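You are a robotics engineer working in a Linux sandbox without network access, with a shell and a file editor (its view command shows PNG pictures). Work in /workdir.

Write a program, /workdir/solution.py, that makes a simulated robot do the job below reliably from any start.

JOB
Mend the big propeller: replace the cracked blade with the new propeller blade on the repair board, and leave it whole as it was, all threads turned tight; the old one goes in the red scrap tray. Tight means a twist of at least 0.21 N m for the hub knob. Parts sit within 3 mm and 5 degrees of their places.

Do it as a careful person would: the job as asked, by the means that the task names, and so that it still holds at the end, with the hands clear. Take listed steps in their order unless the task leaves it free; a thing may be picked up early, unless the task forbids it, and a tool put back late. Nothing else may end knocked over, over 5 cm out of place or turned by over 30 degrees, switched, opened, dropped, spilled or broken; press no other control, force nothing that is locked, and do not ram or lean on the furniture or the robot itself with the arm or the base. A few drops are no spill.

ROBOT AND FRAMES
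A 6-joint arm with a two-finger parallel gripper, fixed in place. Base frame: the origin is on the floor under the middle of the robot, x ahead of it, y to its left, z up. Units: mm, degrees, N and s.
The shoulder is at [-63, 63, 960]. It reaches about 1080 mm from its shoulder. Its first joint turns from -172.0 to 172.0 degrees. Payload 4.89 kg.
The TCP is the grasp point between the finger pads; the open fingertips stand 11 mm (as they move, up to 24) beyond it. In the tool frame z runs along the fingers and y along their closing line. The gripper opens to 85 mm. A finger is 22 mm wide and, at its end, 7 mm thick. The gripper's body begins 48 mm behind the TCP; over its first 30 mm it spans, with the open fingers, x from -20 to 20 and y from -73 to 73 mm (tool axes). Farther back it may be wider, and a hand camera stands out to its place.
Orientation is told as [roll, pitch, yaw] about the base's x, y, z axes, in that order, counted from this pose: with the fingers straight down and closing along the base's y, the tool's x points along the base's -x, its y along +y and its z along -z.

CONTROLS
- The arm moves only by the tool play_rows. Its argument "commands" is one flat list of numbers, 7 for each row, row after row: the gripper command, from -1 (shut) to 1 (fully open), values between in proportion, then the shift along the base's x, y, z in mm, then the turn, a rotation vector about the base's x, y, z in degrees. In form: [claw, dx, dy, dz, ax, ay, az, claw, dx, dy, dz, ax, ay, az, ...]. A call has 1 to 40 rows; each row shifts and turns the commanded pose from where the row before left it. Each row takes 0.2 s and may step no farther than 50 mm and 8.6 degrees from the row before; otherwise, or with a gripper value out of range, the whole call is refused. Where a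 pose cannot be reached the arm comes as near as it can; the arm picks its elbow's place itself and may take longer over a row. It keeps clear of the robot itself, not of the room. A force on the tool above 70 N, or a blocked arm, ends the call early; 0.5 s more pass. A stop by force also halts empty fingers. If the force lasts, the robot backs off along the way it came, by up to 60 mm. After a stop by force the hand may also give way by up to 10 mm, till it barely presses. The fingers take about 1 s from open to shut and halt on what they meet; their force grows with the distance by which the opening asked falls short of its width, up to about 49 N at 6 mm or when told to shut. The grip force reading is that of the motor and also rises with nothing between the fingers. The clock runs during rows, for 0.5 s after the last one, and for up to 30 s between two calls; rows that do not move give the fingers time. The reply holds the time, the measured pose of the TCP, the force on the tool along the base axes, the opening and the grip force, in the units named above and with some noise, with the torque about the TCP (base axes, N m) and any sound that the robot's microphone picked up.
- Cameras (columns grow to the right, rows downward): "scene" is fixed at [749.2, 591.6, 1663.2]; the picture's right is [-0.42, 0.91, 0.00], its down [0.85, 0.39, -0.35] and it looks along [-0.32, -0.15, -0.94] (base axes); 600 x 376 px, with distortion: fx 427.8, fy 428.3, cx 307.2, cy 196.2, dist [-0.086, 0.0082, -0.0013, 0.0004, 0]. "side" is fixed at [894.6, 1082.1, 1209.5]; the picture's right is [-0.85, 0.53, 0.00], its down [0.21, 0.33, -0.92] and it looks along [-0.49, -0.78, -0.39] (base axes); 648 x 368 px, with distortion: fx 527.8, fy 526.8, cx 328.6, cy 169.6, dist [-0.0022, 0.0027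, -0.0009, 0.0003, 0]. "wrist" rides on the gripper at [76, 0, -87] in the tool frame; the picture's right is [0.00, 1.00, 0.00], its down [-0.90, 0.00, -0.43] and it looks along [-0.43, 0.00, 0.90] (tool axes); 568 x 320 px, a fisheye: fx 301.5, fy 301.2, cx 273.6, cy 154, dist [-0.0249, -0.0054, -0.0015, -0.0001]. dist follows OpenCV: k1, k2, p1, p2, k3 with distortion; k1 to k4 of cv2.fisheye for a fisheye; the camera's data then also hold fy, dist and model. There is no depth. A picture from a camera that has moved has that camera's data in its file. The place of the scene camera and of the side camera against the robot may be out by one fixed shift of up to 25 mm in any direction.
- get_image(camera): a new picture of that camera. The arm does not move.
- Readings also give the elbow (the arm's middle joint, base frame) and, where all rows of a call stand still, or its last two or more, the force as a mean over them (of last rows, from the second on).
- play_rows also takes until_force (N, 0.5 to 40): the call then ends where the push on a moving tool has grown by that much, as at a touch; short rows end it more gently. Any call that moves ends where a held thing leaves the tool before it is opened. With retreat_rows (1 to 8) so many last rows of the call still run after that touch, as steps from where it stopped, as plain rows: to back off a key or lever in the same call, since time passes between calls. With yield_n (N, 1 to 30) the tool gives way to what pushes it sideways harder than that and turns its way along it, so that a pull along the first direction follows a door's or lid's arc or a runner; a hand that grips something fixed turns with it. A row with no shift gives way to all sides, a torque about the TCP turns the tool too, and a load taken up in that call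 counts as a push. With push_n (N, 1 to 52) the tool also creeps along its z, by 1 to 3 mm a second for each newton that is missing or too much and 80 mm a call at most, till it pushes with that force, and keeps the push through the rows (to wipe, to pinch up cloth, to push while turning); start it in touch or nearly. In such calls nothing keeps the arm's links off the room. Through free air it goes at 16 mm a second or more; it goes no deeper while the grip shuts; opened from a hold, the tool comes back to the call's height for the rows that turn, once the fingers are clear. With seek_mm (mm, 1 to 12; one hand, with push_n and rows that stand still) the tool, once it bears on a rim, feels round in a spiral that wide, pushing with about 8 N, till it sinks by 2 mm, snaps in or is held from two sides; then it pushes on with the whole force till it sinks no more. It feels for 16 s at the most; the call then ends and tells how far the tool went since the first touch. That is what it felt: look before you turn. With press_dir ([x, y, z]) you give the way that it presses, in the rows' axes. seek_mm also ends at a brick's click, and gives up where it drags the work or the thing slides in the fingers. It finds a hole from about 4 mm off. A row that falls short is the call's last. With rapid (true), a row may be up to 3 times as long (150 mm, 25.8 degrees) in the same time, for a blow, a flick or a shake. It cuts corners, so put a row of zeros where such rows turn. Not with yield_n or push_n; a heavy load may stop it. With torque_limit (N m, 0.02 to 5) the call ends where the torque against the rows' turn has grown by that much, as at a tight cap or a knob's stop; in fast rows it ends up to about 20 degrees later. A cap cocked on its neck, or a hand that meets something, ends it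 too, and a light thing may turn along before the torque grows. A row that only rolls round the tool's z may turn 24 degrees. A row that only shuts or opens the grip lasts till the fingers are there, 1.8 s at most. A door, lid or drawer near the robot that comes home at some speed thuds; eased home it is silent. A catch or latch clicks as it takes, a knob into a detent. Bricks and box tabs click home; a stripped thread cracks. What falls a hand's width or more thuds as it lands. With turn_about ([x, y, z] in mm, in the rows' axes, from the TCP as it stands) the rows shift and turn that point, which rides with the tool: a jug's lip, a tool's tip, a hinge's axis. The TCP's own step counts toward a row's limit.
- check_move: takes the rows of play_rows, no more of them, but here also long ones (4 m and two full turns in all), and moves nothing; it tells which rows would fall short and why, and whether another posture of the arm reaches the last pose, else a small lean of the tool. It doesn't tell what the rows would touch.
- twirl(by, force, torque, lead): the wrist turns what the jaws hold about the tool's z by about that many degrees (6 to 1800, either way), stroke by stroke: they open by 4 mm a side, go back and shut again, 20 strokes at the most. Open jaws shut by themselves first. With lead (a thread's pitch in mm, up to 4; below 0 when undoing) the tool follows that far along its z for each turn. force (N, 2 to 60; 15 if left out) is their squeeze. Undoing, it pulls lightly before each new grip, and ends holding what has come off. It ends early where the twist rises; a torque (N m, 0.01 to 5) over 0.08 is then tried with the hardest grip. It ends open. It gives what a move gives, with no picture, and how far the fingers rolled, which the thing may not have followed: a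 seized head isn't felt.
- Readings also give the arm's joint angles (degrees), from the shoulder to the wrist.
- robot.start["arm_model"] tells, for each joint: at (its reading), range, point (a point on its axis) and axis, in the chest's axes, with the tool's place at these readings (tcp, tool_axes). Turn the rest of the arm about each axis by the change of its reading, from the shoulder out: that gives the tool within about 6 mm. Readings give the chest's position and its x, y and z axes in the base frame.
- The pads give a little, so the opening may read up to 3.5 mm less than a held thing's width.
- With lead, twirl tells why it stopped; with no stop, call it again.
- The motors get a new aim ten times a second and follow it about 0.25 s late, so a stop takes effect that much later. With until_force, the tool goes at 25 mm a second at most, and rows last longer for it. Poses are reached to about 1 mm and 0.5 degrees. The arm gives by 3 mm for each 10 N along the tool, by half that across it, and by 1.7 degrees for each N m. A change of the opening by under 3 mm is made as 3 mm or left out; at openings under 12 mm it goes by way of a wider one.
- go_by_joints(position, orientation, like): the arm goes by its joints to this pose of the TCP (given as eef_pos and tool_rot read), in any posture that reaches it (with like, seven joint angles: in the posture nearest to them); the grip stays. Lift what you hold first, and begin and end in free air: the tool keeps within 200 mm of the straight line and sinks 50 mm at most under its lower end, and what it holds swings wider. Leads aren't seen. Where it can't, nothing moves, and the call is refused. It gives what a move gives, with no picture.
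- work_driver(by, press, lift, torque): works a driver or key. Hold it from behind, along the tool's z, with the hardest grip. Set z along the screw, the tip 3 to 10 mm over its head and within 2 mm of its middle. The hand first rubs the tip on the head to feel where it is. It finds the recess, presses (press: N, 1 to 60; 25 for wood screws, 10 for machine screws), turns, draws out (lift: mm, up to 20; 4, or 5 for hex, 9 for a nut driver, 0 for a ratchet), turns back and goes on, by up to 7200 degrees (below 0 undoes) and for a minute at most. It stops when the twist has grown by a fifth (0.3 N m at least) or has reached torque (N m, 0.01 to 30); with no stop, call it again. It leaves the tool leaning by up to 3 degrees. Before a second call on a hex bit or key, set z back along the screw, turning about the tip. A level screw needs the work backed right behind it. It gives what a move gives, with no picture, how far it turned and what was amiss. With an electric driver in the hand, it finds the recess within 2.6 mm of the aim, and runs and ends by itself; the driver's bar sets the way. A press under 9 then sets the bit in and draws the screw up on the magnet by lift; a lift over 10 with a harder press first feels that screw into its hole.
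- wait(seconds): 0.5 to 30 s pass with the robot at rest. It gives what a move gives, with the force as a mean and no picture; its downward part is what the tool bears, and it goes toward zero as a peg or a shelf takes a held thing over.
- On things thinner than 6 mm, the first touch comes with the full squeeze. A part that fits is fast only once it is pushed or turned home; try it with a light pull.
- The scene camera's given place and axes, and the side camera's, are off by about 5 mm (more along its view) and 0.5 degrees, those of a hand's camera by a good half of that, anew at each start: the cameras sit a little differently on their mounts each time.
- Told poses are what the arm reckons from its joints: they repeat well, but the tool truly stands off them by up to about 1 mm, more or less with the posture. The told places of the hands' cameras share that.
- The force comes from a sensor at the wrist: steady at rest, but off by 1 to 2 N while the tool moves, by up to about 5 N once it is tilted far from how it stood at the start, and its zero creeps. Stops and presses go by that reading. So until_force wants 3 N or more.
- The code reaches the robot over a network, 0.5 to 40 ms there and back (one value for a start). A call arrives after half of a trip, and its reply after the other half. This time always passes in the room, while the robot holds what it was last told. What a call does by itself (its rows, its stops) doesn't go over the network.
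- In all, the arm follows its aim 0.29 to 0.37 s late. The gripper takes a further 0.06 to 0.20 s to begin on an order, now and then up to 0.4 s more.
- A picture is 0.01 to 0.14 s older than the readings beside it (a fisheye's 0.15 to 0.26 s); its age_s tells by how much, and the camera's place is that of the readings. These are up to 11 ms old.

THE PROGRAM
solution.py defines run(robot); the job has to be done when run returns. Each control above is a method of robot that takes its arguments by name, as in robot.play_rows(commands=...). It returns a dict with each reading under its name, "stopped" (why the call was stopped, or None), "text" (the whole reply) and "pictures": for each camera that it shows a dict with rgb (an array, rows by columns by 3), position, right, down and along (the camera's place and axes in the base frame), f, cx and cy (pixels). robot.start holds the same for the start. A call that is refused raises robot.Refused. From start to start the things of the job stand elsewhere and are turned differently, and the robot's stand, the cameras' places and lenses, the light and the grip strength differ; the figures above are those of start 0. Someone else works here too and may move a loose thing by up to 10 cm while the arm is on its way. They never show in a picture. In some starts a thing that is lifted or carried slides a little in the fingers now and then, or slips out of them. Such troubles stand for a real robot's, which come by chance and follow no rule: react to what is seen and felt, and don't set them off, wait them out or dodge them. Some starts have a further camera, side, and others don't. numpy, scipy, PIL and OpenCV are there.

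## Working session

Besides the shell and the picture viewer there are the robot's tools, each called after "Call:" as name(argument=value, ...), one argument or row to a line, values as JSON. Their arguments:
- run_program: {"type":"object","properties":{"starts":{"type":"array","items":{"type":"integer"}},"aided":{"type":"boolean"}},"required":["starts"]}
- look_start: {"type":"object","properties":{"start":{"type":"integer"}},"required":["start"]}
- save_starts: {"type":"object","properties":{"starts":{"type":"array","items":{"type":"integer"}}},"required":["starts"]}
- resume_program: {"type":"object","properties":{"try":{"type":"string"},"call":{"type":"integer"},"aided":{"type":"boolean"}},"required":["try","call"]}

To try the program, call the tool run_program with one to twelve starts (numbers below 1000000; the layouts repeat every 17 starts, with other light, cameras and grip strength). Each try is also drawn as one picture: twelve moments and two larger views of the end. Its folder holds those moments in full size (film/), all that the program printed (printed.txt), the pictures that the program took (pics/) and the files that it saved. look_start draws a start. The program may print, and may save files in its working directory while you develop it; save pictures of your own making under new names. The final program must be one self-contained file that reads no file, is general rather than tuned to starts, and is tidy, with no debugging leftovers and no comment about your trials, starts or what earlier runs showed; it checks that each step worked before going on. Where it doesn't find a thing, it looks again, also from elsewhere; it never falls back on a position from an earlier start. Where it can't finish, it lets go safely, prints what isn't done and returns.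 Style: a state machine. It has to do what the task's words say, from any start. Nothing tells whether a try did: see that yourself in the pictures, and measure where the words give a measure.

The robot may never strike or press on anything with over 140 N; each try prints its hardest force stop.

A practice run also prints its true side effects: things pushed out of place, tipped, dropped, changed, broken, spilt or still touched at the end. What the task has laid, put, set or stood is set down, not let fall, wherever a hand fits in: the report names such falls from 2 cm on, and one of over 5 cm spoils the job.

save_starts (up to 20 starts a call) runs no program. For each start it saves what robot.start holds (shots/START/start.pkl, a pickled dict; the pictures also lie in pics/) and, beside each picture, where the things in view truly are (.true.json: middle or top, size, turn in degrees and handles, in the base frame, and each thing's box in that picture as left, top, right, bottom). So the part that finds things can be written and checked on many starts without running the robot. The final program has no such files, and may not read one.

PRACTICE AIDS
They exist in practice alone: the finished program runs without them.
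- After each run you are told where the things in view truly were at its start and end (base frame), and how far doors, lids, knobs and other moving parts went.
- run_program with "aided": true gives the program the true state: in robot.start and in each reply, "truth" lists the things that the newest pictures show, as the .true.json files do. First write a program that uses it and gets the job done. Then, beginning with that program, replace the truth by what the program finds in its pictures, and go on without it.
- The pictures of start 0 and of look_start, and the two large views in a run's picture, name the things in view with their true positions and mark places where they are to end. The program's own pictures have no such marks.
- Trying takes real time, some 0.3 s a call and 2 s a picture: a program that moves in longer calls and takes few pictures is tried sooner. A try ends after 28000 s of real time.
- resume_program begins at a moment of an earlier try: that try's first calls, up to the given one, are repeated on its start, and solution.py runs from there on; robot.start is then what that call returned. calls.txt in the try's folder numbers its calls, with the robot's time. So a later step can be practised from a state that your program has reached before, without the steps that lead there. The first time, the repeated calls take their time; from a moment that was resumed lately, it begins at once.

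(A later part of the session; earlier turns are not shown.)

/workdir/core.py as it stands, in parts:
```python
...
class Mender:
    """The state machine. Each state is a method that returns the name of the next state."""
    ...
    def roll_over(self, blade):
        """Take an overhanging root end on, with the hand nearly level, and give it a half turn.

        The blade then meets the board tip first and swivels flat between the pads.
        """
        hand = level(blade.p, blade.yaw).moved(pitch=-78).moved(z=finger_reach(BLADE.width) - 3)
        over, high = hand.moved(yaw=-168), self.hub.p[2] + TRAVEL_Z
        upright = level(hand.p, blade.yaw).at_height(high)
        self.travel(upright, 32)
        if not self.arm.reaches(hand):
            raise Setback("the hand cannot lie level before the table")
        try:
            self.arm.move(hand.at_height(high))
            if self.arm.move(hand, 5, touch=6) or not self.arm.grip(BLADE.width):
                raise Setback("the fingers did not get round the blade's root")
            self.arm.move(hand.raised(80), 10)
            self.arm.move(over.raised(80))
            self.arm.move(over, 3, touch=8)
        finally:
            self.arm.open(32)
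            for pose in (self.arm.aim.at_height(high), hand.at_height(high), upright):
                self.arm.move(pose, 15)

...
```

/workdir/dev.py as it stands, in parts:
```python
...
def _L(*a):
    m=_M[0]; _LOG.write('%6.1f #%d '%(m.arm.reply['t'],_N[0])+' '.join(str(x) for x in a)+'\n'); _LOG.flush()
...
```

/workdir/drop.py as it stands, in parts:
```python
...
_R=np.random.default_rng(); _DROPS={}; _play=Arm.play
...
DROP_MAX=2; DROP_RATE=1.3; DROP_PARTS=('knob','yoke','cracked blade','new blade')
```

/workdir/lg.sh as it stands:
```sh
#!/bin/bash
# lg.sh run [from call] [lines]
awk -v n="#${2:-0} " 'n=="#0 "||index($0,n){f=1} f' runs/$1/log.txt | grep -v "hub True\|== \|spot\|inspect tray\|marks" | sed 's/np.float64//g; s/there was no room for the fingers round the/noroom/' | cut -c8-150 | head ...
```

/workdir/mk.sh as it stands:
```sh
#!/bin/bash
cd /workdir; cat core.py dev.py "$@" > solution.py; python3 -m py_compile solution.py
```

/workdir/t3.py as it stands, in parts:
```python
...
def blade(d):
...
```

Call:
run_program(
  starts=[1713,1720,1721],
  aided=true,
)

```text
start 1713: the program ran to its end; ended at 237 s after 164 calls; force stops 0; side effects: none; picture: runs/043_start1713/film.png
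truly, at the start (base frame, mm): propeller blade middle [599.0, 567.0, 812.0], turned 135.0 degrees; propeller blade middle [461.0, 536.0, 778.0], turned -45.0 degrees; hub yoke middle [668.0, 499.0, 820.0], turned -45.0 degrees; hub knob middle [668.0, 499.0, 832.0], turned -45.0 degrees; cracked blade middle [737.0, 430.0, 812.0], turned -45.0 degrees; scrap top [711.0, 286.0, 766.0], turned -45.0 degrees; red scrap tray middle [711.0, 286.0, 775.0], turned -45.0 degrees
truly, at the end (base frame, mm): propeller blade middle [600.0, 568.0, 812.0], turned 135.0 degrees; propeller blade middle [447.0, 561.0, 768.0], turned 46.0 degrees; hub yoke middle [668.0, 499.0, 820.0], turned -45.0 degrees; hub knob middle [668.0, 499.0, 832.0], turned -45.0 degrees; cracked blade middle [737.0, 430.0, 812.0], turned -45.0 degrees; scrap top [711.0, 286.0, 766.0], turned -45.0 degrees; repair board middle [626.0, 456.0, 767.0], turned -45.0 degrees; propeller stand middle [668.0, 499.0, 797.0], turned -45.0 degrees; aisle side small motor middle [751.0, 672.0, 857.0], turned to 0.0 degrees (shut 0.0, open 360.0); aisle side propeller middle [736.0, 679.0, 870.0], turned -45.0 degrees; aisle side heavy motor middle [256.0, 888.0, 860.0], turned to 0.0 degrees (shut 0.0, open 360.0); propeller nut middle [256.0, 888.0, 907.0], turned -45.0 degrees; phone middle [711.0, 816.0, 828.0], turned -48.0 degrees; marker sheet middle [675.0, 834.0, 753.0], its own corners [[521.0, 931.0, 753.0], [634.0, 657.0, 753.0], [828.0, 737.0, 753.0], [715.0, 1011.0, 754.0]], 100% lying open; red scrap tray middle [711.0, 286.0, 775.0], turned -45.0 degrees; usb stick middle [459.0, 946.0, 758.0], turned 41.0 degrees
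truly, parts that move: aisle side small motor turns from 0 (shut) to 360 (open) degrees: 0 at the start, 0 to 0 on the way, 0 at the end; outer small motor turns from 0 (shut) to 360 (open) degrees: -0 at the start, -0 to -0 on the way, -0 at the end; battery strap turns from 0 (shut) to 150 (open) degrees: -0 at the start, -0 to -0 on the way, -0 at the end; receiver band button slides from 0 (shut) to 1 (open) mm: -0 at the start, -0 to -0 on the way, -0 at the end; receiver channel button slides from 0 (shut) to 1 (open) mm: -0 at the start, -0 to -0 on the way, -0 at the end; inner whip aerial turns from 0 (shut) to 75 (open) degrees: -0 at the start, -0 to -0 on the way, -0 at the end; phone power button slides from 0 (shut) to 1 (open) mm: -0 at the start, -0 to -0 on the way, -0 at the end; aisle side heavy motor turns from 0 (shut) to 360 (open) degrees: 0 at the start, 0 to 0 on the way, 0 at the end

start 1720: the program ran to its end; ended at 254 s after 173 calls; force stops 0; side effects: none; picture: runs/043_start1720/film.png
truly, at the start (base frame, mm): propeller blade middle [705.0, 603.0, 812.0], turned 135.0 degrees; propeller blade middle [567.0, 571.0, 778.0], turned -45.0 degrees; hub yoke middle [774.0, 534.0, 820.0], turned -45.0 degrees; hub knob middle [774.0, 534.0, 832.0], turned -45.0 degrees; cracked blade middle [843.0, 465.0, 812.0], turned -45.0 degrees; scrap top [817.0, 322.0, 766.0], turned -45.0 degrees
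truly, at the end (base frame, mm): propeller blade middle [706.0, 603.0, 812.0], turned 135.0 degrees; propeller blade middle [570.0, 581.0, 768.0], turned 46.0 degrees; hub yoke middle [774.0, 534.0, 820.0], turned -45.0 degrees; hub knob middle [774.0, 534.0, 832.0], turned -45.0 degrees; cracked blade middle [843.0, 465.0, 812.0], turned -45.0 degrees; scrap top [817.0, 322.0, 766.0], turned -45.0 degrees; repair board middle [732.0, 491.0, 767.0], turned -45.0 degrees; propeller stand middle [774.0, 534.0, 797.0], turned -45.0 degrees; aisle side small motor middle [857.0, 708.0, 857.0], turned to 0.0 degrees (shut 0.0, open 360.0); aisle side propeller middle [842.0, 715.0, 870.0], turned -45.0 degrees; red scrap tray middle [817.0, 322.0, 775.0], turned -45.0 degrees; phone middle [818.0, 851.0, 828.0], turned -48.0 degrees; marker sheet middle [781.0, 869.0, 753.0], its own corners [[627.0, 966.0, 753.0], [740.0, 692.0, 753.0], [934.0, 772.0, 753.0], [821.0, 1047.0, 754.0]], 100% lying open; aisle side heavy motor middle [362.0, 923.0, 860.0], turned to 0.0 degrees (shut 0.0, open 360.0); usb stick middle [565.0, 982.0, 758.0], turned 41.0 degrees; phone stand middle [843.0, 875.0, 784.0], turned to 44.0 degrees (shut 0.0, open 44.0)
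truly, parts that move: aisle side small motor turns from 0 (shut) to 360 (open) degrees: 0 at the start, 0 to 0 on the way, 0 at the end; outer small motor turns from 0 (shut) to 360 (open) degrees: -0 at the start, -0 to -0 on the way, -0 at the end; battery strap turns from 0 (shut) to 150 (open) degrees: -0 at the start, -0 to -0 on the way, -0 at the end; phone stand turns from 0 (shut) to 44 (open) degrees: 44 at the start, 44 to 44 on the way, 44 at the end; receiver power button slides from 0 (shut) to 1 (open) mm: -0 at the start, -0 to -0 on the way, -0 at the end; receiver search button slides from 0 (shut) to 1 (open) mm: -0 at the start, -0 to -0 on the way, -0 at the end; phone power button slides from 0 (shut) to 1 (open) mm: -0 at the start, -0 to -0 on the way, -0 at the end; aisle side heavy motor turns from 0 (shut) to 360 (open) degrees: 0 at the start, 0 to 0 on the way, 0 at the end

start 1721: the program ran to its end; ended at 266 s after 187 calls; force stops 0; side effects: none; picture: runs/043_start1721/film.png
truly, at the start (base frame, mm): propeller blade middle [635.0, 532.0, 812.0], turned 135.0 degrees; propeller blade middle [497.0, 500.0, 778.0], turned -45.0 degrees; hub yoke middle [704.0, 463.0, 820.0], turned -45.0 degrees; hub knob middle [704.0, 463.0, 832.0], turned -45.0 degrees; cracked blade middle [773.0, 394.0, 812.0], turned -45.0 degrees; scrap top [746.0, 251.0, 766.0], turned -45.0 degrees; red scrap tray middle [746.0, 251.0, 775.0], turned -45.0 degrees; repair board middle [661.0, 421.0, 767.0], turned -45.0 degrees
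truly, at the end (base frame, mm): propeller blade middle [635.0, 533.0, 812.0], turned 135.0 degrees; propeller blade middle [483.0, 523.0, 768.0], turned 45.0 degrees; hub yoke middle [704.0, 463.0, 820.0], turned -45.0 degrees; hub knob middle [704.0, 463.0, 832.0], turned -45.0 degrees; cracked blade middle [773.0, 394.0, 812.0], turned -45.0 degrees; scrap top [746.0, 251.0, 766.0], turned -45.0 degrees; repair board middle [661.0, 421.0, 767.0], turned -45.0 degrees; propeller stand middle [704.0, 463.0, 797.0], turned -45.0 degrees; aisle side small motor middle [787.0, 637.0, 857.0], turned to 0.0 degrees (shut 0.0, open 360.0); aisle side propeller middle [771.0, 644.0, 870.0], turned -45.0 degrees; aisle side heavy motor middle [291.0, 853.0, 860.0], turned to 0.0 degrees (shut 0.0, open 360.0); phone middle [747.0, 781.0, 828.0], turned -48.0 degrees; marker sheet middle [710.0, 799.0, 753.0], its own corners [[556.0, 896.0, 753.0], [670.0, 621.0, 753.0], [864.0, 702.0, 753.0], [750.0, 976.0, 754.0]], 100% lying open; red scrap tray middle [746.0, 251.0, 775.0], turned -45.0 degrees; usb stick middle [494.0, 911.0, 758.0], turned 41.0 degrees; video receiver middle [648.0, 891.0, 793.0], turned -44.0 degrees
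truly, parts that move: aisle side small motor turns from 0 (shut) to 360 (open) degrees: 0 at the start, 0 to 0 on the way, 0 at the end; outer small motor turns from 0 (shut) to 360 (open) degrees: -0 at the start, -0 to -0 on the way, -0 at the end; battery strap turns from 0 (shut) to 150 (open) degrees: -0 at the start, -0 to -0 on the way, -0 at the end; phone stand turns from 0 (shut) to 44 (open) degrees: 44 at the start, 44 to 44 on the way, 44 at the end; receiver power button slides from 0 (shut) to 1 (open) mm: -0 at the start, -0 to -0 on the way, -0 at the end; receiver search button slides from 0 (shut) to 1 (open) mm: -0 at the start, -0 to -0 on the way, -0 at the end; phone power button slides from 0 (shut) to 1 (open) mm: -0 at the start, -0 to -0 on the way, -0 at the end; aisle side heavy motor turns from 0 (shut) to 360 (open) degrees: 0 at the start, 0 to 0 on the way, 0 at the end
```

```bash
cd /workdir && cp core_v7.py solution.py; for s in 1721 1713 1720; do ./lg.sh 043_start$s 0 200 | awk '/let go new blade/{f=1} f' | grep -v "plan\|there\|grip new\|let go" | grep -v "lying.* 5[678]\.[0-9]\]" | head -18|cut -c1-125; echo; done
```

```text
#118   inspect new blade True 0.86 0.85 [432.4 476.1 767.0|0.0 0.0 45.4] err [-0.7  0.7 -1. ] yaw 45 tilt 0
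#123     lying [-200.8 -202.4  -50.1] j [35, 70, 0, 124, 272, 80, -2] elbow z 1102.0 gap 32.4
#125     lying [-200.8 -202.5   30.3] j [35, 57, 0, 131, 266, 80, -2] elbow z 1191.9 gap 18.0
#126     lying [-201.  -202.6   30.3] j [34, 57, 0, 131, 266, 79, 166] elbow z 1191.1 gap 18.0
#127     touch at [418.4 461.3 773.2|46.3 73.7 -87.5] goal z 771.4 [2.2, 0.3, 2.9]
#127     lying [-199.6 -202.5  -47.4] j [34, 70, 0, 124, 273, 80, 166] elbow z 1101.8 gap 18.0
#139   inspect new blade True 0.88 0.87 [431.5 476.2 769.6|168.9 4.6 44.4] err [-0.8  0.7 -0.2] yaw 44 tilt 167
#156     touch at [431.0 474.5 789.1|-0.2 -0.8 44.8] goal z 773.5 [-0.6, -0.8, 0.7]
#166   inspect new blade True 0.84 0.84 [430.8 475.4 769.7|165.5 4.3 44.9] err [-0.9  0.4  0.3] yaw 45 tilt 167
#170     lying [-200.7 -205.2   59.1] j [35, 52, 0, 133, 262, 80, -2] elbow z 1224.1 gap 32.4
#171     lying [-201.3 -205.5  -46.7] j [35, 70, 0, 125, 272, 80, -2] elbow z 1107.0 gap 32.4
#173     lying [-201.  -205.8   33.1] j [35, 56, 0, 132, 266, 80, -2] elbow z 1195.0 gap 19.6
#174     lying [-200.8 -205.7   32.9] j [34, 57, 0, 131, 266, 80, 166] elbow z 1193.0 gap 19.6
#175     touch at [415.6 459.5 777.7|47.4 73.5 -86.7] goal z 774.1 [2.4, 0.2, 3.3]
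#175     lying [-200.3 -205.7  -42.9] j [35, 70, 0, 125, 273, 80, 166] elbow z 1106.0 gap 18.4
#187   inspect new blade True 0.84 0.82 [432.2 472.5 767.0|0.0 0.0 45.5] err [ 0.   1.2 -1. ] yaw 45 tilt 0
#187 cpu 6

#95   inspect new blade True 0.87 0.87 [396.6 510.5 767.2|0.0 0.0 45.3] err [-0.3  0.  -0.8] yaw 45 tilt 0
#100     lying [-199.6 -203.3  -48.1] j [43, 70, 0, 122, 270, 88, 0] elbow z 1109.0 gap 32.5
#102     lying [-199.7 -203.9   32. ] j [43, 56, 0, 129, 263, 88, 0] elbow z 1196.2 gap 18.0
#103     lying [-199.9 -203.3   32.1] j [43, 56, 0, 129, 264, 88, 168] elbow z 1195.1 gap 18.0
#104     lying [-199.  -203.5  -47.7] j [43, 70, 0, 122, 271, 88, 168] elbow z 1103.9 gap 18.4
#107     lying [-199.4 -203.7   58. ] j [43, 52, 0, 131, 260, 87, -1] elbow z 1223.0 gap 32.0
#116   inspect new blade True 0.89 0.89 [396.6 510.9 769.9|168.7 4.7 44.5] err [-0.8  0.6 -0. ] yaw 45 tilt 167
#133     touch at [396.1 510.3 792.0|0.0 0.1 45.1] goal z 772.9 [0.0, 0.7, 0.5]
#143   inspect new blade True 0.88 0.88 [396.3 511.3 769.8|168.2 4.7 46.2] err [-0.7  0.5 -0.2] yaw 46 tilt 167
#148     lying [-200.3 -203.5  -47.1] j [42, 70, 0, 123, 270, 86, -1] elbow z 1109.1 gap 32.5
#150     lying [-200.9 -204.1   33.1] j [43, 56, 0, 129, 263, 87, -1] elbow z 1196.9 gap 19.6
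#151     lying [-200.9 -203.5   32.8] j [42, 56, 0, 129, 264, 86, 167] elbow z 1195.0 gap 19.6
#152     touch at [381.7 495.7 775.9|47.2 73.8 -86.2] goal z 774.2 [0.0, -2.5, 2.0]
#152     lying [-199.9 -203.9  -44.2] j [43, 70, 0, 122, 271, 87, 168] elbow z 1107.1 gap 18.0
#164   inspect new blade True 0.84 0.84 [397.0 508.5 766.7|0.0 0.0 46.6] err [-0.2  0.2 -1.3] yaw 46 tilt 0
#164 cpu 5

#104   inspect new blade True 0.88 0.87 [517.2 531.1 767.3|0.0 -0.0 45.0] err [ 0.4  0.4 -0.7] yaw 45 tilt 0
#109     lying [-178.7 -204.7  -49.4] j [34, 69, 0, 110, 257, 79, -2] elbow z 1115.0 gap 32.4
#111     lying [-178.8 -204.8   30. ] j [34, 57, 0, 116, 251, 79, -2] elbow z 1192.0 gap 17.9
#112     lying [-178.8 -204.8   30. ] j [34, 57, 0, 116, 251, 79, 165] elbow z 1193.1 gap 17.9
#113     lying [-177.5 -204.9  -47.9] j [34, 69, 0, 110, 258, 80, 166] elbow z 1112.0 gap 18.3
#115     lying [-178.8 -204.5   55.4] j [34, 53, 0, 118, 248, 79, 166] elbow z 1216.1 gap 32.0
#116     lying [-179.  -204.6   55.5] j [34, 53, 0, 118, 249, 79, -2] elbow z 1216.1 gap 32.0
#125   inspect new blade True 0.84 0.83 [518.5 529.4 769.5|167.6 4.4 44.8] err [-0.3  0.3 -0. ] yaw 45 tilt 167
#142     touch at [517.4 530.5 787.8|0.0 -1.0 44.9] goal z 772.1 [-0.3, -0.1, 1.2]
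#152   inspect new blade True 0.84 0.84 [517.8 531.6 769.5|165.7 4.4 45.6] err [0.3 0.3 0. ] yaw 46 tilt 167
#157     lying [-179.7 -202.9  -46.7] j [34, 68, 0, 110, 257, 79, -3] elbow z 1117.0 gap 32.4
#159     lying [-178.9 -202.8   32.5] j [34, 57, 0, 116, 251, 79, -3] elbow z 1193.9 gap 17.9
#160     lying [-178.6 -203.    32.4] j [34, 56, 0, 116, 251, 78, 165] elbow z 1195.1 gap 17.9
#161     lying [-178.4 -203.1  -46.9] j [34, 69, 0, 110, 258, 79, 166] elbow z 1113.1 gap 17.9
#173   inspect new blade True 0.84 0.84 [519.3 529.0 767.1|0.0 0.0 46.0] err [-0.3  0.1 -0.9] yaw 46 tilt 0
#173 cpu 5
```

```bash
cd /workdir && sed -i 's/moved(pitch=-78)/moved(pitch=-75)/; s/hand.raised(80), 10/hand.raised(95), 10/; s/over.raised(80)/over.raised(95)/' core.py && cat > flip1.py <<'EOF'


# ================= practice: drop only the new blade; in most runs turn it upside down on purpose first
DROP_PARTS=('new blade',); DROP_MAX=3; DROP_RATE=1.2
_dr=Mender.droops; _FORCE=[_R.random()<0.6]
def _droops(s):
    r=_dr(s)
    if r and _FORCE[0]: _FORCE[0]=False; _L('PRINT FORCED FLIP'); return False
    return r
Mender.droops=_droops
EOF
./mk.sh drop.py flip1.py
```

```text
(no output)
```

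Call:
run_program(
  starts=[1713,1714,1718,1720,1721,1717,71],
  aided=true,
)

```text
start 1713: the program ran to its end; ended at 1580 s after 1324 calls; force stops 0; side effects: dr blade1 on the floor; picture: runs/044_start1713/film.png
truly, at the start (base frame, mm): propeller blade middle [599.0, 567.0, 812.0], turned 135.0 degrees; propeller blade middle [461.0, 536.0, 778.0], turned -45.0 degrees; hub yoke middle [668.0, 499.0, 820.0], turned -45.0 degrees; hub knob middle [668.0, 499.0, 832.0], turned -45.0 degrees; cracked blade middle [737.0, 430.0, 812.0], turned -45.0 degrees; scrap top [711.0, 286.0, 766.0], turned -45.0 degrees; red scrap tray middle [711.0, 286.0, 775.0], turned -45.0 degrees
truly, at the end (base frame, mm): propeller blade middle [600.0, 568.0, 812.0], turned 134.0 degrees; propeller blade middle [257.0, 428.0, 6.0], turned -101.0 degrees; hub yoke middle [546.0, 420.0, 766.0], turned -45.0 degrees; hub knob middle [597.0, 371.0, 769.0], turned -135.0 degrees; cracked blade middle [712.0, 284.0, 772.0], turned -45.0 degrees; scrap top [711.0, 286.0, 766.0], turned -45.0 degrees; red scrap tray middle [711.0, 286.0, 775.0], turned -45.0 degrees; repair board middle [626.0, 456.0, 767.0], turned -45.0 degrees; propeller stand middle [668.0, 498.0, 797.0], turned -45.0 degrees; flight pack middle [984.0, 303.0, 768.0], turned -52.0 degrees
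truly, parts that move: aisle side small motor turns from 0 (shut) to 360 (open) degrees: 0 at the start, 0 to 0 on the way, 0 at the end; outer small motor turns from 0 (shut) to 360 (open) degrees: -0 at the start, -0 to -0 on the way, -0 at the end; battery strap turns from 0 (shut) to 150 (open) degrees: -0 at the start, -0 to -0 on the way, -0 at the end; receiver channel button slides from 0 (shut) to 1 (open) mm: -0 at the start, -0 to -0 on the way, -0 at the end; receiver record button slides from 0 (shut) to 1 (open) mm: -0 at the start, -0 to -0 on the way, -0 at the end; inner whip aerial turns from 0 (shut) to 75 (open) degrees: -0 at the start, -0 to -0 on the way, -0 at the end; phone power button slides from 0 (shut) to 1 (open) mm: -0 at the start, -0 to -0 on the way, -0 at the end; aisle side heavy motor turns from 0 (shut) to 360 (open) degrees: 0 at the start, 0 to 0 on the way, 0 at the end

start 1714: the program ran to its end; ended at 1191 s after 879 calls; force stops 0; side effects: none; picture: runs/044_start1714/film.png
truly, at the start (base frame, mm): propeller blade middle [634.0, 674.0, 812.0], turned 135.0 degrees; propeller blade middle [496.0, 642.0, 778.0], turned -45.0 degrees; hub yoke middle [703.0, 605.0, 820.0], turned -45.0 degrees; hub knob middle [703.0, 605.0, 832.0], turned -45.0 degrees; cracked blade middle [772.0, 536.0, 812.0], turned -45.0 degrees; scrap top [746.0, 393.0, 766.0], turned -45.0 degrees; red scrap tray middle [746.0, 393.0, 775.0], turned -45.0 degrees
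truly, at the end (base frame, mm): propeller blade middle [634.0, 674.0, 812.0], turned 135.0 degrees; propeller blade middle [770.0, 535.0, 812.0], turned -46.0 degrees; hub yoke middle [703.0, 605.0, 820.0], turned -45.0 degrees; hub knob middle [703.0, 604.0, 838.0], turned -45.0 degrees; cracked blade middle [746.0, 391.0, 772.0], turned -45.0 degrees; scrap top [746.0, 392.0, 766.0], turned -45.0 degrees; propeller stand middle [703.0, 604.0, 797.0], turned -45.0 degrees; repair board middle [661.0, 562.0, 767.0], turned -45.0 degrees; lock nut middle [786.0, 779.0, 877.0], turned -45.0 degrees; aisle side small motor middle [786.0, 779.0, 857.0], turned to 0.0 degrees (shut 0.0, open 360.0); aisle side propeller middle [771.0, 786.0, 870.0], turned -45.0 degrees; red scrap tray middle [746.0, 392.0, 775.0], turned -45.0 degrees; outer propeller middle [983.0, 710.0, 870.0], turned -45.0 degrees; outer small motor middle [983.0, 726.0, 857.0], turned to -0.0 degrees (shut 0.0, open 360.0); phone middle [746.0, 922.0, 828.0], turned -48.0 degrees; cream flight battery middle [865.0, 880.0, 881.0], turned -45.0 degrees
truly, parts that move: aisle side small motor turns from 0 (shut) to 360 (open) degrees: 0 at the start, 0 to 0 on the way, 0 at the end; outer small motor turns from 0 (shut) to 360 (open) degrees: -0 at the start, -0 to -0 on the way, -0 at the end; battery strap turns from 0 (shut) to 150 (open) degrees: -0 at the start, -0 to -0 on the way, -0 at the end; receiver power button slides from 0 (shut) to 1 (open) mm: -0 at the start, -0 to -0 on the way, -0 at the end; receiver search button slides from 0 (shut) to 1 (open) mm: -0 at the start, -0 to -0 on the way, -0 at the end; receiver band button slides from 0 (shut) to 1 (open) mm: -0 at the start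, -0 to -0 on the way, -0 at the end; phone power button slides from 0 (shut) to 1 (open) mm: -0 at the start, -0 to -0 on the way, -0 at the end; aisle side heavy motor turns from 0 (shut) to 360 (open) degrees: 0 at the start, 0 to 0 on the way, 0 at the end

start 1718: the program ran to its end; ended at 630 s after 376 calls; force stops 0; side effects: none; picture: runs/044_start1718/film.png
truly, at the start (base frame, mm): propeller blade middle [670.0, 567.0, 812.0], turned 135.0 degrees; propeller blade middle [532.0, 536.0, 778.0], turned -45.0 degrees; hub yoke middle [739.0, 499.0, 820.0], turned -45.0 degrees; hub knob middle [739.0, 499.0, 832.0], turned -45.0 degrees; cracked blade middle [808.0, 430.0, 812.0], turned -45.0 degrees; scrap top [781.0, 286.0, 766.0], turned -45.0 degrees
truly, at the end (base frame, mm): propeller blade middle [670.0, 568.0, 812.0], turned 135.0 degrees; propeller blade middle [807.0, 429.0, 812.0], turned -46.0 degrees; hub yoke middle [739.0, 499.0, 820.0], turned -45.0 degrees; hub knob middle [739.0, 499.0, 838.0], turned -46.0 degrees; cracked blade middle [781.0, 285.0, 772.0], turned -45.0 degrees; scrap top [781.0, 286.0, 766.0], turned -45.0 degrees; propeller stand middle [739.0, 499.0, 797.0], turned -45.0 degrees; repair board middle [696.0, 456.0, 767.0], turned -45.0 degrees; lock nut middle [822.0, 672.0, 877.0], turned -45.0 degrees; aisle side small motor middle [822.0, 672.0, 857.0], turned to 0.0 degrees (shut 0.0, open 360.0); aisle side propeller middle [806.0, 679.0, 870.0], turned -45.0 degrees; red scrap tray middle [781.0, 286.0, 775.0], turned -45.0 degrees; lock nut middle [1019.0, 620.0, 877.0], turned -45.0 degrees; outer propeller middle [1019.0, 604.0, 870.0], turned -45.0 degrees;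 outer small motor middle [1019.0, 620.0, 857.0], turned to -0.0 degrees (shut 0.0, open 360.0); phone middle [782.0, 816.0, 828.0], turned -48.0 degrees
truly, parts that move: aisle side small motor turns from 0 (shut) to 360 (open) degrees: 0 at the start, 0 to 0 on the way, 0 at the end; outer small motor turns from 0 (shut) to 360 (open) degrees: -0 at the start, -0 to -0 on the way, -0 at the end; battery strap turns from 0 (shut) to 150 (open) degrees: -0 at the start, -0 to -0 on the way, -0 at the end; phone stand turns from 0 (shut) to 44 (open) degrees: 44 at the start, 44 to 44 on the way, 44 at the end; receiver power button slides from 0 (shut) to 1 (open) mm: -0 at the start, -0 to -0 on the way, -0 at the end; receiver search button slides from 0 (shut) to 1 (open) mm: -0 at the start, -0 to -0 on the way, -0 at the end; phone power button slides from 0 (shut) to 1 (open) mm: -0 at the start, -0 to -0 on the way, -0 at the end; aisle side heavy motor turns from 0 (shut) to 360 (open) degrees: 0 at the start, 0 to 0 on the way, 0 at the end

start 1720: the program did not end by itself; ended at 9081 s after 78619 calls; force stops 0; side effects: dr blade1 on the floor; racer prop was pushed out of place; picture: runs/044_start1720/film.png
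truly, at the start (base frame, mm): propeller blade middle [705.0, 603.0, 812.0], turned 135.0 degrees; propeller blade middle [567.0, 571.0, 778.0], turned -45.0 degrees; hub yoke middle [774.0, 534.0, 820.0], turned -45.0 degrees; hub knob middle [774.0, 534.0, 832.0], turned -45.0 degrees; cracked blade middle [843.0, 465.0, 812.0], turned -45.0 degrees; scrap top [817.0, 322.0, 766.0], turned -45.0 degrees
truly, at the end (base frame, mm): propeller blade middle [706.0, 603.0, 812.0], turned 135.0 degrees; propeller blade middle [461.0, 217.0, 6.0], turned -27.0 degrees; hub yoke middle [653.0, 456.0, 766.0], turned -45.0 degrees; hub knob middle [703.0, 406.0, 769.0], turned 135.0 degrees; cracked blade middle [817.0, 320.0, 772.0], turned -45.0 degrees; scrap top [817.0, 322.0, 766.0], turned -45.0 degrees; propeller stand middle [774.0, 534.0, 797.0], turned -45.0 degrees; repair board middle [732.0, 491.0, 767.0], turned -45.0 degrees; red scrap tray middle [817.0, 322.0, 775.0], turned -45.0 degrees; aisle side propeller middle [860.0, 738.0, 870.0], turned -94.0 degrees; aisle side small motor middle [865.0, 722.0, 857.0], turned to -47.9 degrees (shut 0.0, open 360.0); lock nut middle [1061.0, 665.0, 877.0], turned -46.0 degrees; outer propeller middle [1061.0, 649.0, 870.0], turned -46.0 degrees; outer small motor middle [1061.0, 665.0, 857.0], turned to 0.0 degrees (shut 0.0, open 360.0); flight pack middle [1090.0, 338.0, 768.0], turned -52.0 degrees; battery strap middle [994.0, 807.0, 901.0], turned to -0.0 degrees (shut 0.0, open 150.0)
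truly, parts that move: aisle side small motor turns from 0 (shut) to 360 (open) degrees: 0 at the start, -56.4 to 0 on the way, -47.9 at the end; outer small motor turns from 0 (shut) to 360 (open) degrees: -0 at the start, -0 to -0 on the way, 0 at the end; battery strap turns from 0 (shut) to 150 (open) degrees: -0 at the start, -0 to -0 on the way, -0 at the end; phone stand turns from 0 (shut) to 44 (open) degrees: 44 at the start, 44 to 44 on the way, 44 at the end; receiver power button slides from 0 (shut) to 1 (open) mm: -0 at the start, -0 to -0 on the way, -0 at the end; receiver search button slides from 0 (shut) to 1 (open) mm: -0 at the start, -0 to -0 on the way, -0 at the end; phone power button slides from 0 (shut) to 1 (open) mm: -0 at the start, -0 to -0 on the way, -0 at the end; aisle side heavy motor turns from 0 (shut) to 360 (open) degrees: 0 at the start, 0 to 0 on the way, -0 at the end

start 1721: the program ran to its end; ended at 1377 s after 1042 calls; force stops 0; side effects: none; picture: runs/044_start1721/film.png
truly, at the start (base frame, mm): propeller blade middle [635.0, 532.0, 812.0], turned 135.0 degrees; propeller blade middle [497.0, 500.0, 778.0], turned -45.0 degrees; hub yoke middle [704.0, 463.0, 820.0], turned -45.0 degrees; hub knob middle [704.0, 463.0, 832.0], turned -45.0 degrees; cracked blade middle [773.0, 394.0, 812.0], turned -45.0 degrees; scrap top [746.0, 251.0, 766.0], turned -45.0 degrees; red scrap tray middle [746.0, 251.0, 775.0], turned -45.0 degrees; repair board middle [661.0, 421.0, 767.0], turned -45.0 degrees
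truly, at the end (base frame, mm): propeller blade middle [635.0, 533.0, 812.0], turned 134.0 degrees; propeller blade middle [626.0, 429.0, 764.0], turned -44.0 degrees; hub yoke middle [583.0, 385.0, 766.0], turned -45.0 degrees; hub knob middle [632.0, 336.0, 769.0], turned 135.0 degrees; cracked blade middle [746.0, 251.0, 772.0], turned -45.0 degrees; scrap top [746.0, 251.0, 766.0], turned -45.0 degrees; repair board middle [661.0, 421.0, 767.0], turned -45.0 degrees; propeller stand middle [704.0, 463.0, 797.0], turned -45.0 degrees; lock nut middle [787.0, 637.0, 877.0], turned -45.0 degrees; aisle side small motor middle [787.0, 637.0, 857.0], turned to 0.0 degrees (shut 0.0, open 360.0); aisle side propeller middle [771.0, 644.0, 870.0], turned -45.0 degrees; red scrap tray middle [746.0, 251.0, 775.0], turned -45.0 degrees; phone middle [747.0, 781.0, 828.0], turned -48.0 degrees; marker sheet middle [710.0, 799.0, 753.0], its own corners [[556.0, 896.0, 753.0], [670.0, 621.0, 753.0], [864.0, 702.0, 753.0], [750.0, 976.0, 754.0]], 100% lying open; receiver record button middle [681.0, 837.0, 771.0], slid to -0.0 (shut 0.0, open 1.0); receiver channel button middle [684.0, 840.0, 784.0], slid to -0.0 (shut 0.0, open 1.0)
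truly, parts that move: aisle side small motor turns from 0 (shut) to 360 (open) degrees: 0 at the start, 0 to 0 on the way, 0 at the end; outer small motor turns from 0 (shut) to 360 (open) degrees: -0 at the start, -0 to -0 on the way, -0 at the end; battery strap turns from 0 (shut) to 150 (open) degrees: -0 at the start, -0 to -0 on the way, -0 at the end; phone stand turns from 0 (shut) to 44 (open) degrees: 44 at the start, 44 to 44 on the way, 44 at the end; receiver power button slides from 0 (shut) to 1 (open) mm: -0 at the start, -0 to -0 on the way, -0 at the end; receiver search button slides from 0 (shut) to 1 (open) mm: -0 at the start, -0 to -0 on the way, -0 at the end; phone power button slides from 0 (shut) to 1 (open) mm: -0 at the start, -0 to -0 on the way, -0 at the end; aisle side heavy motor turns from 0 (shut) to 360 (open) degrees: 0 at the start, 0 to 0 on the way, 0 at the end

start 1717: the program ran to its end; ended at 662 s after 395 calls; force stops 0; side effects: none; picture: runs/044_start1717/film.png
truly, at the start (base frame, mm): propeller blade middle [564.0, 674.0, 812.0], turned 135.0 degrees; propeller blade middle [426.0, 642.0, 778.0], turned -45.0 degrees; hub yoke middle [633.0, 605.0, 820.0], turned -45.0 degrees; hub knob middle [633.0, 605.0, 832.0], turned -45.0 degrees; cracked blade middle [702.0, 536.0, 812.0], turned -45.0 degrees; scrap top [675.0, 392.0, 766.0], turned -45.0 degrees
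truly, at the end (base frame, mm): propeller blade middle [564.0, 674.0, 812.0], turned 135.0 degrees; propeller blade middle [701.0, 536.0, 812.0], turned -45.0 degrees; hub yoke middle [633.0, 604.0, 820.0], turned -45.0 degrees; hub knob middle [633.0, 604.0, 838.0], turned -45.0 degrees; cracked blade middle [676.0, 391.0, 772.0], turned -45.0 degrees; scrap top [675.0, 392.0, 766.0], turned -45.0 degrees; propeller stand middle [633.0, 604.0, 797.0], turned -45.0 degrees; repair board middle [590.0, 562.0, 767.0], turned -45.0 degrees; aisle side small motor middle [716.0, 778.0, 857.0], turned to 0.0 degrees (shut 0.0, open 360.0); aisle side propeller middle [700.0, 785.0, 870.0], turned -45.0 degrees; red scrap tray middle [675.0, 392.0, 775.0], turned -45.0 degrees; lock nut middle [913.0, 726.0, 877.0], turned -45.0 degrees; outer propeller middle [913.0, 710.0, 870.0], turned -45.0 degrees; outer small motor middle [913.0, 726.0, 857.0], turned to -0.0 degrees (shut 0.0, open 360.0); phone middle [676.0, 922.0, 828.0], turned -48.0 degrees; cream flight battery middle [795.0, 879.0, 881.0], turned -45.0 degrees
truly, parts that move: aisle side small motor turns from 0 (shut) to 360 (open) degrees: 0 at the start, 0 to 0 on the way, 0 at the end; outer small motor turns from 0 (shut) to 360 (open) degrees: -0 at the start, -0 to -0 on the way, -0 at the end; battery strap turns from 0 (shut) to 150 (open) degrees: -0 at the start, -0 to -0 on the way, -0 at the end; receiver channel button slides from 0 (shut) to 1 (open) mm: -0 at the start, -0 to -0 on the way, -0 at the end; receiver record button slides from 0 (shut) to 1 (open) mm: -0 at the start, -0 to -0 on the way, -0 at the end; inner whip aerial turns from 0 (shut) to 75 (open) degrees: -0 at the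 start, -0 to -0 on the way, -0 at the end; phone power button slides from 0 (shut) to 1 (open) mm: -0 at the start, -0 to -0 on the way, -0 at the end; aisle side heavy motor turns from 0 (shut) to 360 (open) degrees: 0 at the start, 0 to 0 on the way, 0 at the end

start 71: the program ran to its end; ended at 718 s after 449 calls; force stops 0; side effects: none; picture: runs/044_start71/film.png
truly, at the start (base frame, mm): propeller blade middle [705.0, 603.0, 812.0], turned 135.0 degrees; propeller blade middle [567.0, 571.0, 778.0], turned -45.0 degrees; hub yoke middle [774.0, 534.0, 820.0], turned -45.0 degrees; hub knob middle [774.0, 534.0, 832.0], turned -45.0 degrees; cracked blade middle [843.0, 465.0, 812.0], turned -45.0 degrees; scrap top [817.0, 322.0, 766.0], turned -45.0 degrees
truly, at the end (base frame, mm): propeller blade middle [705.0, 603.0, 812.0], turned 135.0 degrees; propeller blade middle [842.0, 465.0, 812.0], turned -45.0 degrees; hub yoke middle [774.0, 534.0, 820.0], turned -45.0 degrees; hub knob middle [774.0, 534.0, 838.0], turned -44.0 degrees; cracked blade middle [817.0, 321.0, 772.0], turned -45.0 degrees; scrap top [817.0, 322.0, 766.0], turned -45.0 degrees; propeller stand middle [774.0, 534.0, 797.0], turned -45.0 degrees; repair board middle [732.0, 492.0, 767.0], turned -45.0 degrees; aisle side small motor middle [857.0, 708.0, 857.0], turned to 0.0 degrees (shut 0.0, open 360.0); aisle side propeller middle [841.0, 715.0, 870.0], turned -45.0 degrees; red scrap tray middle [817.0, 322.0, 775.0], turned -45.0 degrees; lock nut middle [1054.0, 655.0, 877.0], turned -45.0 degrees; outer propeller middle [1054.0, 640.0, 870.0], turned -45.0 degrees; outer small motor middle [1054.0, 655.0, 857.0], turned to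 -0.0 degrees (shut 0.0, open 360.0); phone middle [817.0, 852.0, 828.0], turned -48.0 degrees; cream flight battery middle [936.0, 809.0, 881.0], turned -45.0 degrees
truly, parts that move: aisle side small motor turns from 0 (shut) to 360 (open) degrees: 0 at the start, 0 to 0 on the way, 0 at the end; outer small motor turns from 0 (shut) to 360 (open) degrees: -0 at the start, -0 to -0 on the way, -0 at the end; battery strap turns from 0 (shut) to 150 (open) degrees: -0 at the start, -0 to -0 on the way, -0 at the end; phone stand turns from 0 (shut) to 44 (open) degrees: 44 at the start, 44 to 44 on the way, 44 at the end; receiver power button slides from 0 (shut) to 1 (open) mm: -0 at the start, -0 to -0 on the way, -0 at the end; receiver search button slides from 0 (shut) to 1 (open) mm: -0 at the start, -0 to -0 on the way, -0 at the end; phone power button slides from 0 (shut) to 1 (open) mm: -0 at the start, -0 to -0 on the way, -0 at the end; aisle side heavy motor turns from 0 (shut) to 360 (open) degrees: 0 at the start, 0 to 0 on the way, 0 at the end
```

```bash
cd /workdir && cp core_v7.py solution.py; for d in runs/044_*; do echo "$d: $(grep -h 'DROP\|PRINT\|droops\|SHORT\|Trace\|== turn\|inspect new blade' $d/log.txt | awk '/DROP|droops/{f=1} f' | sed 's/^ *[0-9.]* //; s/inspect new blade True.*tilt/t/; s/inspect new blade False.*/MISS/; s/PRINT //; s/fit_blade: dropped//; s/DROP new blade at.*/DROP/; s/there was no room for the fingers round the new blade/noroom/; s/\[0[^]]*\]//; s/#[0-9]* *//' | tr '\n' ';' | tr -s ' ;' | cut -c1-700)"; done
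```

```text
runs/044_start1713: DROP;MISS;MISS;MISS;t 60;fit_blade: the fingers did not close on the new blade;t 58;fit_blade: the fingers did not close on the new blade;t 58;fit_blade: the fingers did not close on the new blade;t 55;fit_blade: the fingers did not close on the new blade;t 51;fit_blade: the fingers did not close on the new blade;t 44;fit_blade: the fingers did not get round the new blade;t 44;DROP;t 0;DROP;t 0;t 0;droops True -6.6;FORCED FLIP;== turn_blade_over;t 0;t 0;MISS;MISS;MISS;fit_blade: the new blade is not to be found;MISS;MISS;MISS;MISS;MISS;fit_blade: the new blade is not to be found;MISS;MISS;MISS;MISS;MISS;fit_blade: the new blade is not to be found;MISS;MISS;fit_blade: the new blade is not to 
runs/044_start1714: DROP;t 0;fit_blade: noroom;t 0;fit_blade: noroom;t 0;fit_blade: noroom;t 0;fit_blade: noroom;t 0;fit_blade: the fingers did not get round the new blade;t 0;fit_blade: noroom;t 0;fit_blade: the fingers did not get round the new blade;t 0;fit_blade: noroom;t 12;t 0;DROP;t 0;DROP;t 0;fit_blade: noroom;t 0;fit_blade: noroom;t 0;fit_blade: noroom;MISS;MISS;MISS;MISS;MISS;MISS;MISS;MISS;MISS;MISS;MISS;MISS;fit_blade: the new blade is not to be found;MISS;MISS;t 0;t 0;t 0;droops True -6.9;SHORT END;
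runs/044_start1717: DROP;t 0;fit_blade: the new blade is no longer where it was;t 0;fit_blade: noroom;t 0;DROP;t 0;t 0;droops True -6.7;SHORT END;
runs/044_start1718: DROP;t 0;DROP;t 0;DROP;t 0;t 0;droops True -6.2;SHORT END;
runs/044_start1720: DROP;t 0;t 0;droops True -5.8;FORCED FLIP;== turn_blade_over;t 0;DROP;turn_blade_over: dropped;== turn_blade_over;t 0;DROP;turn_blade_over: dropped;== turn_blade_over;t 0;t 0;MISS;MISS;MISS;MISS;MISS;fit_blade: the new blade is not to be found;MISS;t 0;fit_blade: the arm did not get to its goal ;MISS;t 0;fit_blade: noroom;MISS;MISS;MISS;MISS;MISS;fit_blade: the new blade is not to be found;MISS;t 0;fit_blade: noroom;MISS;MISS;t 0;fit_blade: noroom;MISS;MISS;t 0;fit_blade: noroom;MISS;t 0;fit_blade: noroom;MISS;MISS;t 0;fit_blade: the arm did not get to its goal ;clearing the hand: the arm did not get to its goal ;MISS;MISS;MISS;t 0;fit_blade: noroom;MISS;t 0;fit_blade: noroom;MISS;MISS;MISS;
runs/044_start1721: droops True -6.4;FORCED FLIP;== turn_blade_over;t 0;DROP;turn_blade_over: dropped;== turn_blade_over;t 167;t 167;DROP;t 167;t 167;t 167;DROP;t 167;t 167;t 167;t 167;fit_blade: the part slipped out of the fingers;t 167;t 167;t 167;t 167;t 167;t 167;t 167;t 167;t 167;t 167;t 167;t 167;t 167;t 167;t 167;Not done: the job stopped at 'fit blade'; this and all later steps are left.;
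runs/044_start71: DROP;t 0;DROP;t 0;fit_blade: the new blade is no longer where it was;t 0;fit_blade: noroom;t 0;DROP;t 0;t 0;droops True -6.4;fit_knob: the part slipped out of the fingers;SHORT END;
```

```bash
cd /workdir
cmp core_v7.py solution.py; ./lg.sh 044_start1713 0 3000 | awk '/FORCED/{f=1} f' | head -16 | cut -c1-140; echo; ./lg.sh 044_start1721 0 3000 | awk '/DROP/{n++} n>=3' | head -16 | cut -c1-140; echo; grep -v "short row" runs/044_start1720/log.txt | grep "inspect new blade True\|STOP\|SOUND\|pushed" | tail -n +5 | head -14 | cut -c1-150; grep -c "short row" runs/044_start1720/log.txt
```

```text
#513 PRINT FORCED FLIP
#521   inspect new blade True 0.68 0.67 [684.8 481.2 810.4|-0.0 -0.0 -45.5] err [-0.4  0.5 -1.6] yaw -45 tilt 0
#522   plan new blade ([0.0 0.0 -21.5|0.0 0.0 0.0], ((18.0), (18.0)), 34)
#527   there new blade True [0.45] [684.7 481.5 810.4|-0.0 -0.0 -45.5] err [-0.5  0.7 -1.6] yaw -45 tilt 0
#533   grip new blade [0.86] [-0.2 -0.1 -21.6|0.0 0.7 0.0] err [-0.6  0.  -3.1] yaw -45 tilt 0
#539   grip new blade [0.75] [0.2 0.0 -21.6|-0.0 0.8 0.0] err [-0.5 -0.4 -3.1] yaw 45 tilt 1
#540     touch at [397.2 511.4 787.9|-0.1 -0.7 44.6] goal z 773.0 [0.0, 0.4, 0.2]
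#540   let go new blade [397.5 511.7 766.3|-0.1 0.1 44.6] hand [397.2 511.4 787.9|-0.1 -0.7 44.6]
#550   inspect new blade True 0.88 0.87 [397.1 511.9 767.0|0.0 -0.0 44.9] err [-0.5  0.  -1. ] yaw 45 tilt 0
#560     touch at [380.5 494.8 866.7|42.0 70.5 -92.7] goal z 772.5 [-0.9, -1.9, -0.9]
#561 SOUND thud, thud
#572   inspect new blade False 0.03 0.03 None [397.1 511.9 767.0|0.0 -0.0 44.9]
#605   inspect new blade False 0.23 0.09 None [516.0 810.8 826.4|0.0 1.7 -65.7]
#617   inspect new blade False 0.15 0.15 None [600.5 152.9 851.5|-0.3 6.5 105.1]
#617 PRINT fit_blade: the new blade is not to be found
#634   inspect new blade False 0.26 0.07 None [526.8 809.0 774.8|-0.1 1.2 -62.0]

#400 DROP new blade at [-102.  -70.  -18.]
#400 PRINT fit_blade: dropped
#410   inspect new blade True 0.84 0.79 [577.1 485.9 769.9|164.0 4.5 -38.7] err [-0.5 -0.3  0.3] yaw -39 tilt 167
#415   plan new blade ([8.0 0.0 -21.4|164.0 0.0 0.0], ((18.0), (19.509586646549042)), 36)
#420   there new blade True [0.8] [576.8 486.4 769.9|164.0 4.5 -38.5] err [-0.7  0.3  0.2] yaw -39 tilt 167
#424   grip new blade [] [8.5 0.0 -22.0|-16.0 0.0 0.0] err [ 0.6 -1.  18. ] yaw -39 tilt 167
#425   free [-102.2 -80.0 -51.5|-0.0 0.0 0.0] hand [-110.6 -86.1 -30.4|16.0 0.0 0.0]
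#427   grip new blade [] [8.5 0.0 -22.0|-16.0 0.0 0.0] err [ -9.5 -12.6  40.5] yaw -39 tilt 167
#428     touch at [563.4 481.8 790.6|15.9 -0.3 -45.0] goal z 774.1 [0.6, -0.2, 1.1]
#428   let go new blade [573.7 480.0 769.5|-0.1 -0.3 -45.0] hand [563.4 481.8 790.6|15.9 -0.3 -45.0]
#441   inspect new blade True 0.84 0.83 [574.6 480.0 769.6|164.8 4.4 -43.7] err [-0.1  0.1  0.1] yaw -44 tilt 167
#446   plan new blade ([0.0 0.0 -21.4|164.8 0.0 0.0], ((18.0), (19.468501562366612)), 35)
#451   there new blade True [0.86] [574.6 480.5 769.5|164.8 4.4 -43.6] err [-0.   0.6 -0. ] yaw -44 tilt 167
#457   grip new blade [0.48] [-0.2 0.0 -21.7|-15.2 0.0 0.0] err [-0.6  1.1 -1.4] yaw -44 tilt 173
#458   free [-102.2 -80.0 -51.5|-0.0 0.0 -0.0] hand [-101.9 -85.7 -30.6|15.2 0.0 0.0]
#462   grip new blade [0.74] [-0.4 -0.4 -21.9|-15.2 -0.1 0.0] err [-0.3  0.8 -1.7] yaw -46 tilt 171

 487.4 #268   inspect new blade True 0.64 0.63 [791.9 515.7 810.9|-0.0 -0.0 -45.1] err [ 0.1 -0.7 -1.1] yaw -45 tilt 0
 516.6 #293   inspect new blade True 0.73 0.65 [792.1 515.3 811.5|-0.0 0.0 -45.2] err [ 0.2 -1.1 -0.5] yaw -45 tilt 0
 533.9 #309 SOUND thud
 548.7 #320   inspect new blade True 0.85 0.81 [697.7 483.3 767.6|0.0 0.0 -24.9] err [ 0.4 -0.2 -0.4] yaw -25 tilt 0
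 588.3 #347   inspect new blade True 0.88 0.86 [509.9 538.2 767.4|0.0 -0.0 45.1] err [ 0.1 -0.4 -0.6] yaw 45 tilt 0
 616.4 #358 SOUND thud, thud, thud
 741.5 #529   inspect new blade True 0.55 0.29 [891.7 729.2 739.2|-38.8 -5.2 -162.3] err [117.  104.2 -66.2] yaw 135 tilt 0
 794.7 #618   inspect new blade True 0.46 0.27 [895.7 732.7 737.5|-47.9 -4.9 -161.8] err [121.1 107.1 -68.3] yaw 135 tilt 0
 799.0 #7142   pushed new blade [69.5 -0.7 58.8|-0.0 -0.1 -0.0]
1448.9 #7322   inspect new blade True 0.52 0.32 [894.0 730.1 736.9|-45.3 -6.0 -162.8] err [119.1 105.8 -67.5] yaw 135 tilt 0
1453.3 #14045   pushed new blade [71.0 -0.7 58.4|0.1 -0.1 0.0]
2157.7 #14129   inspect new blade True 0.52 0.29 [895.1 730.4 736.2|-45.2 -6.4 -163.0] err [120.2 106.2 -67.8] yaw 135 tilt 0
2162.0 #20856   pushed new blade [71.7 -0.1 58.8|-0.1 0.1 0.1]
2838.3 #20942   inspect new blade True 0.5 0.31 [893.8 730.1 737.3|-44.7 -6.3 -163.0] err [118.9 106.1 -66.7] yaw 135 tilt 0
77077
```

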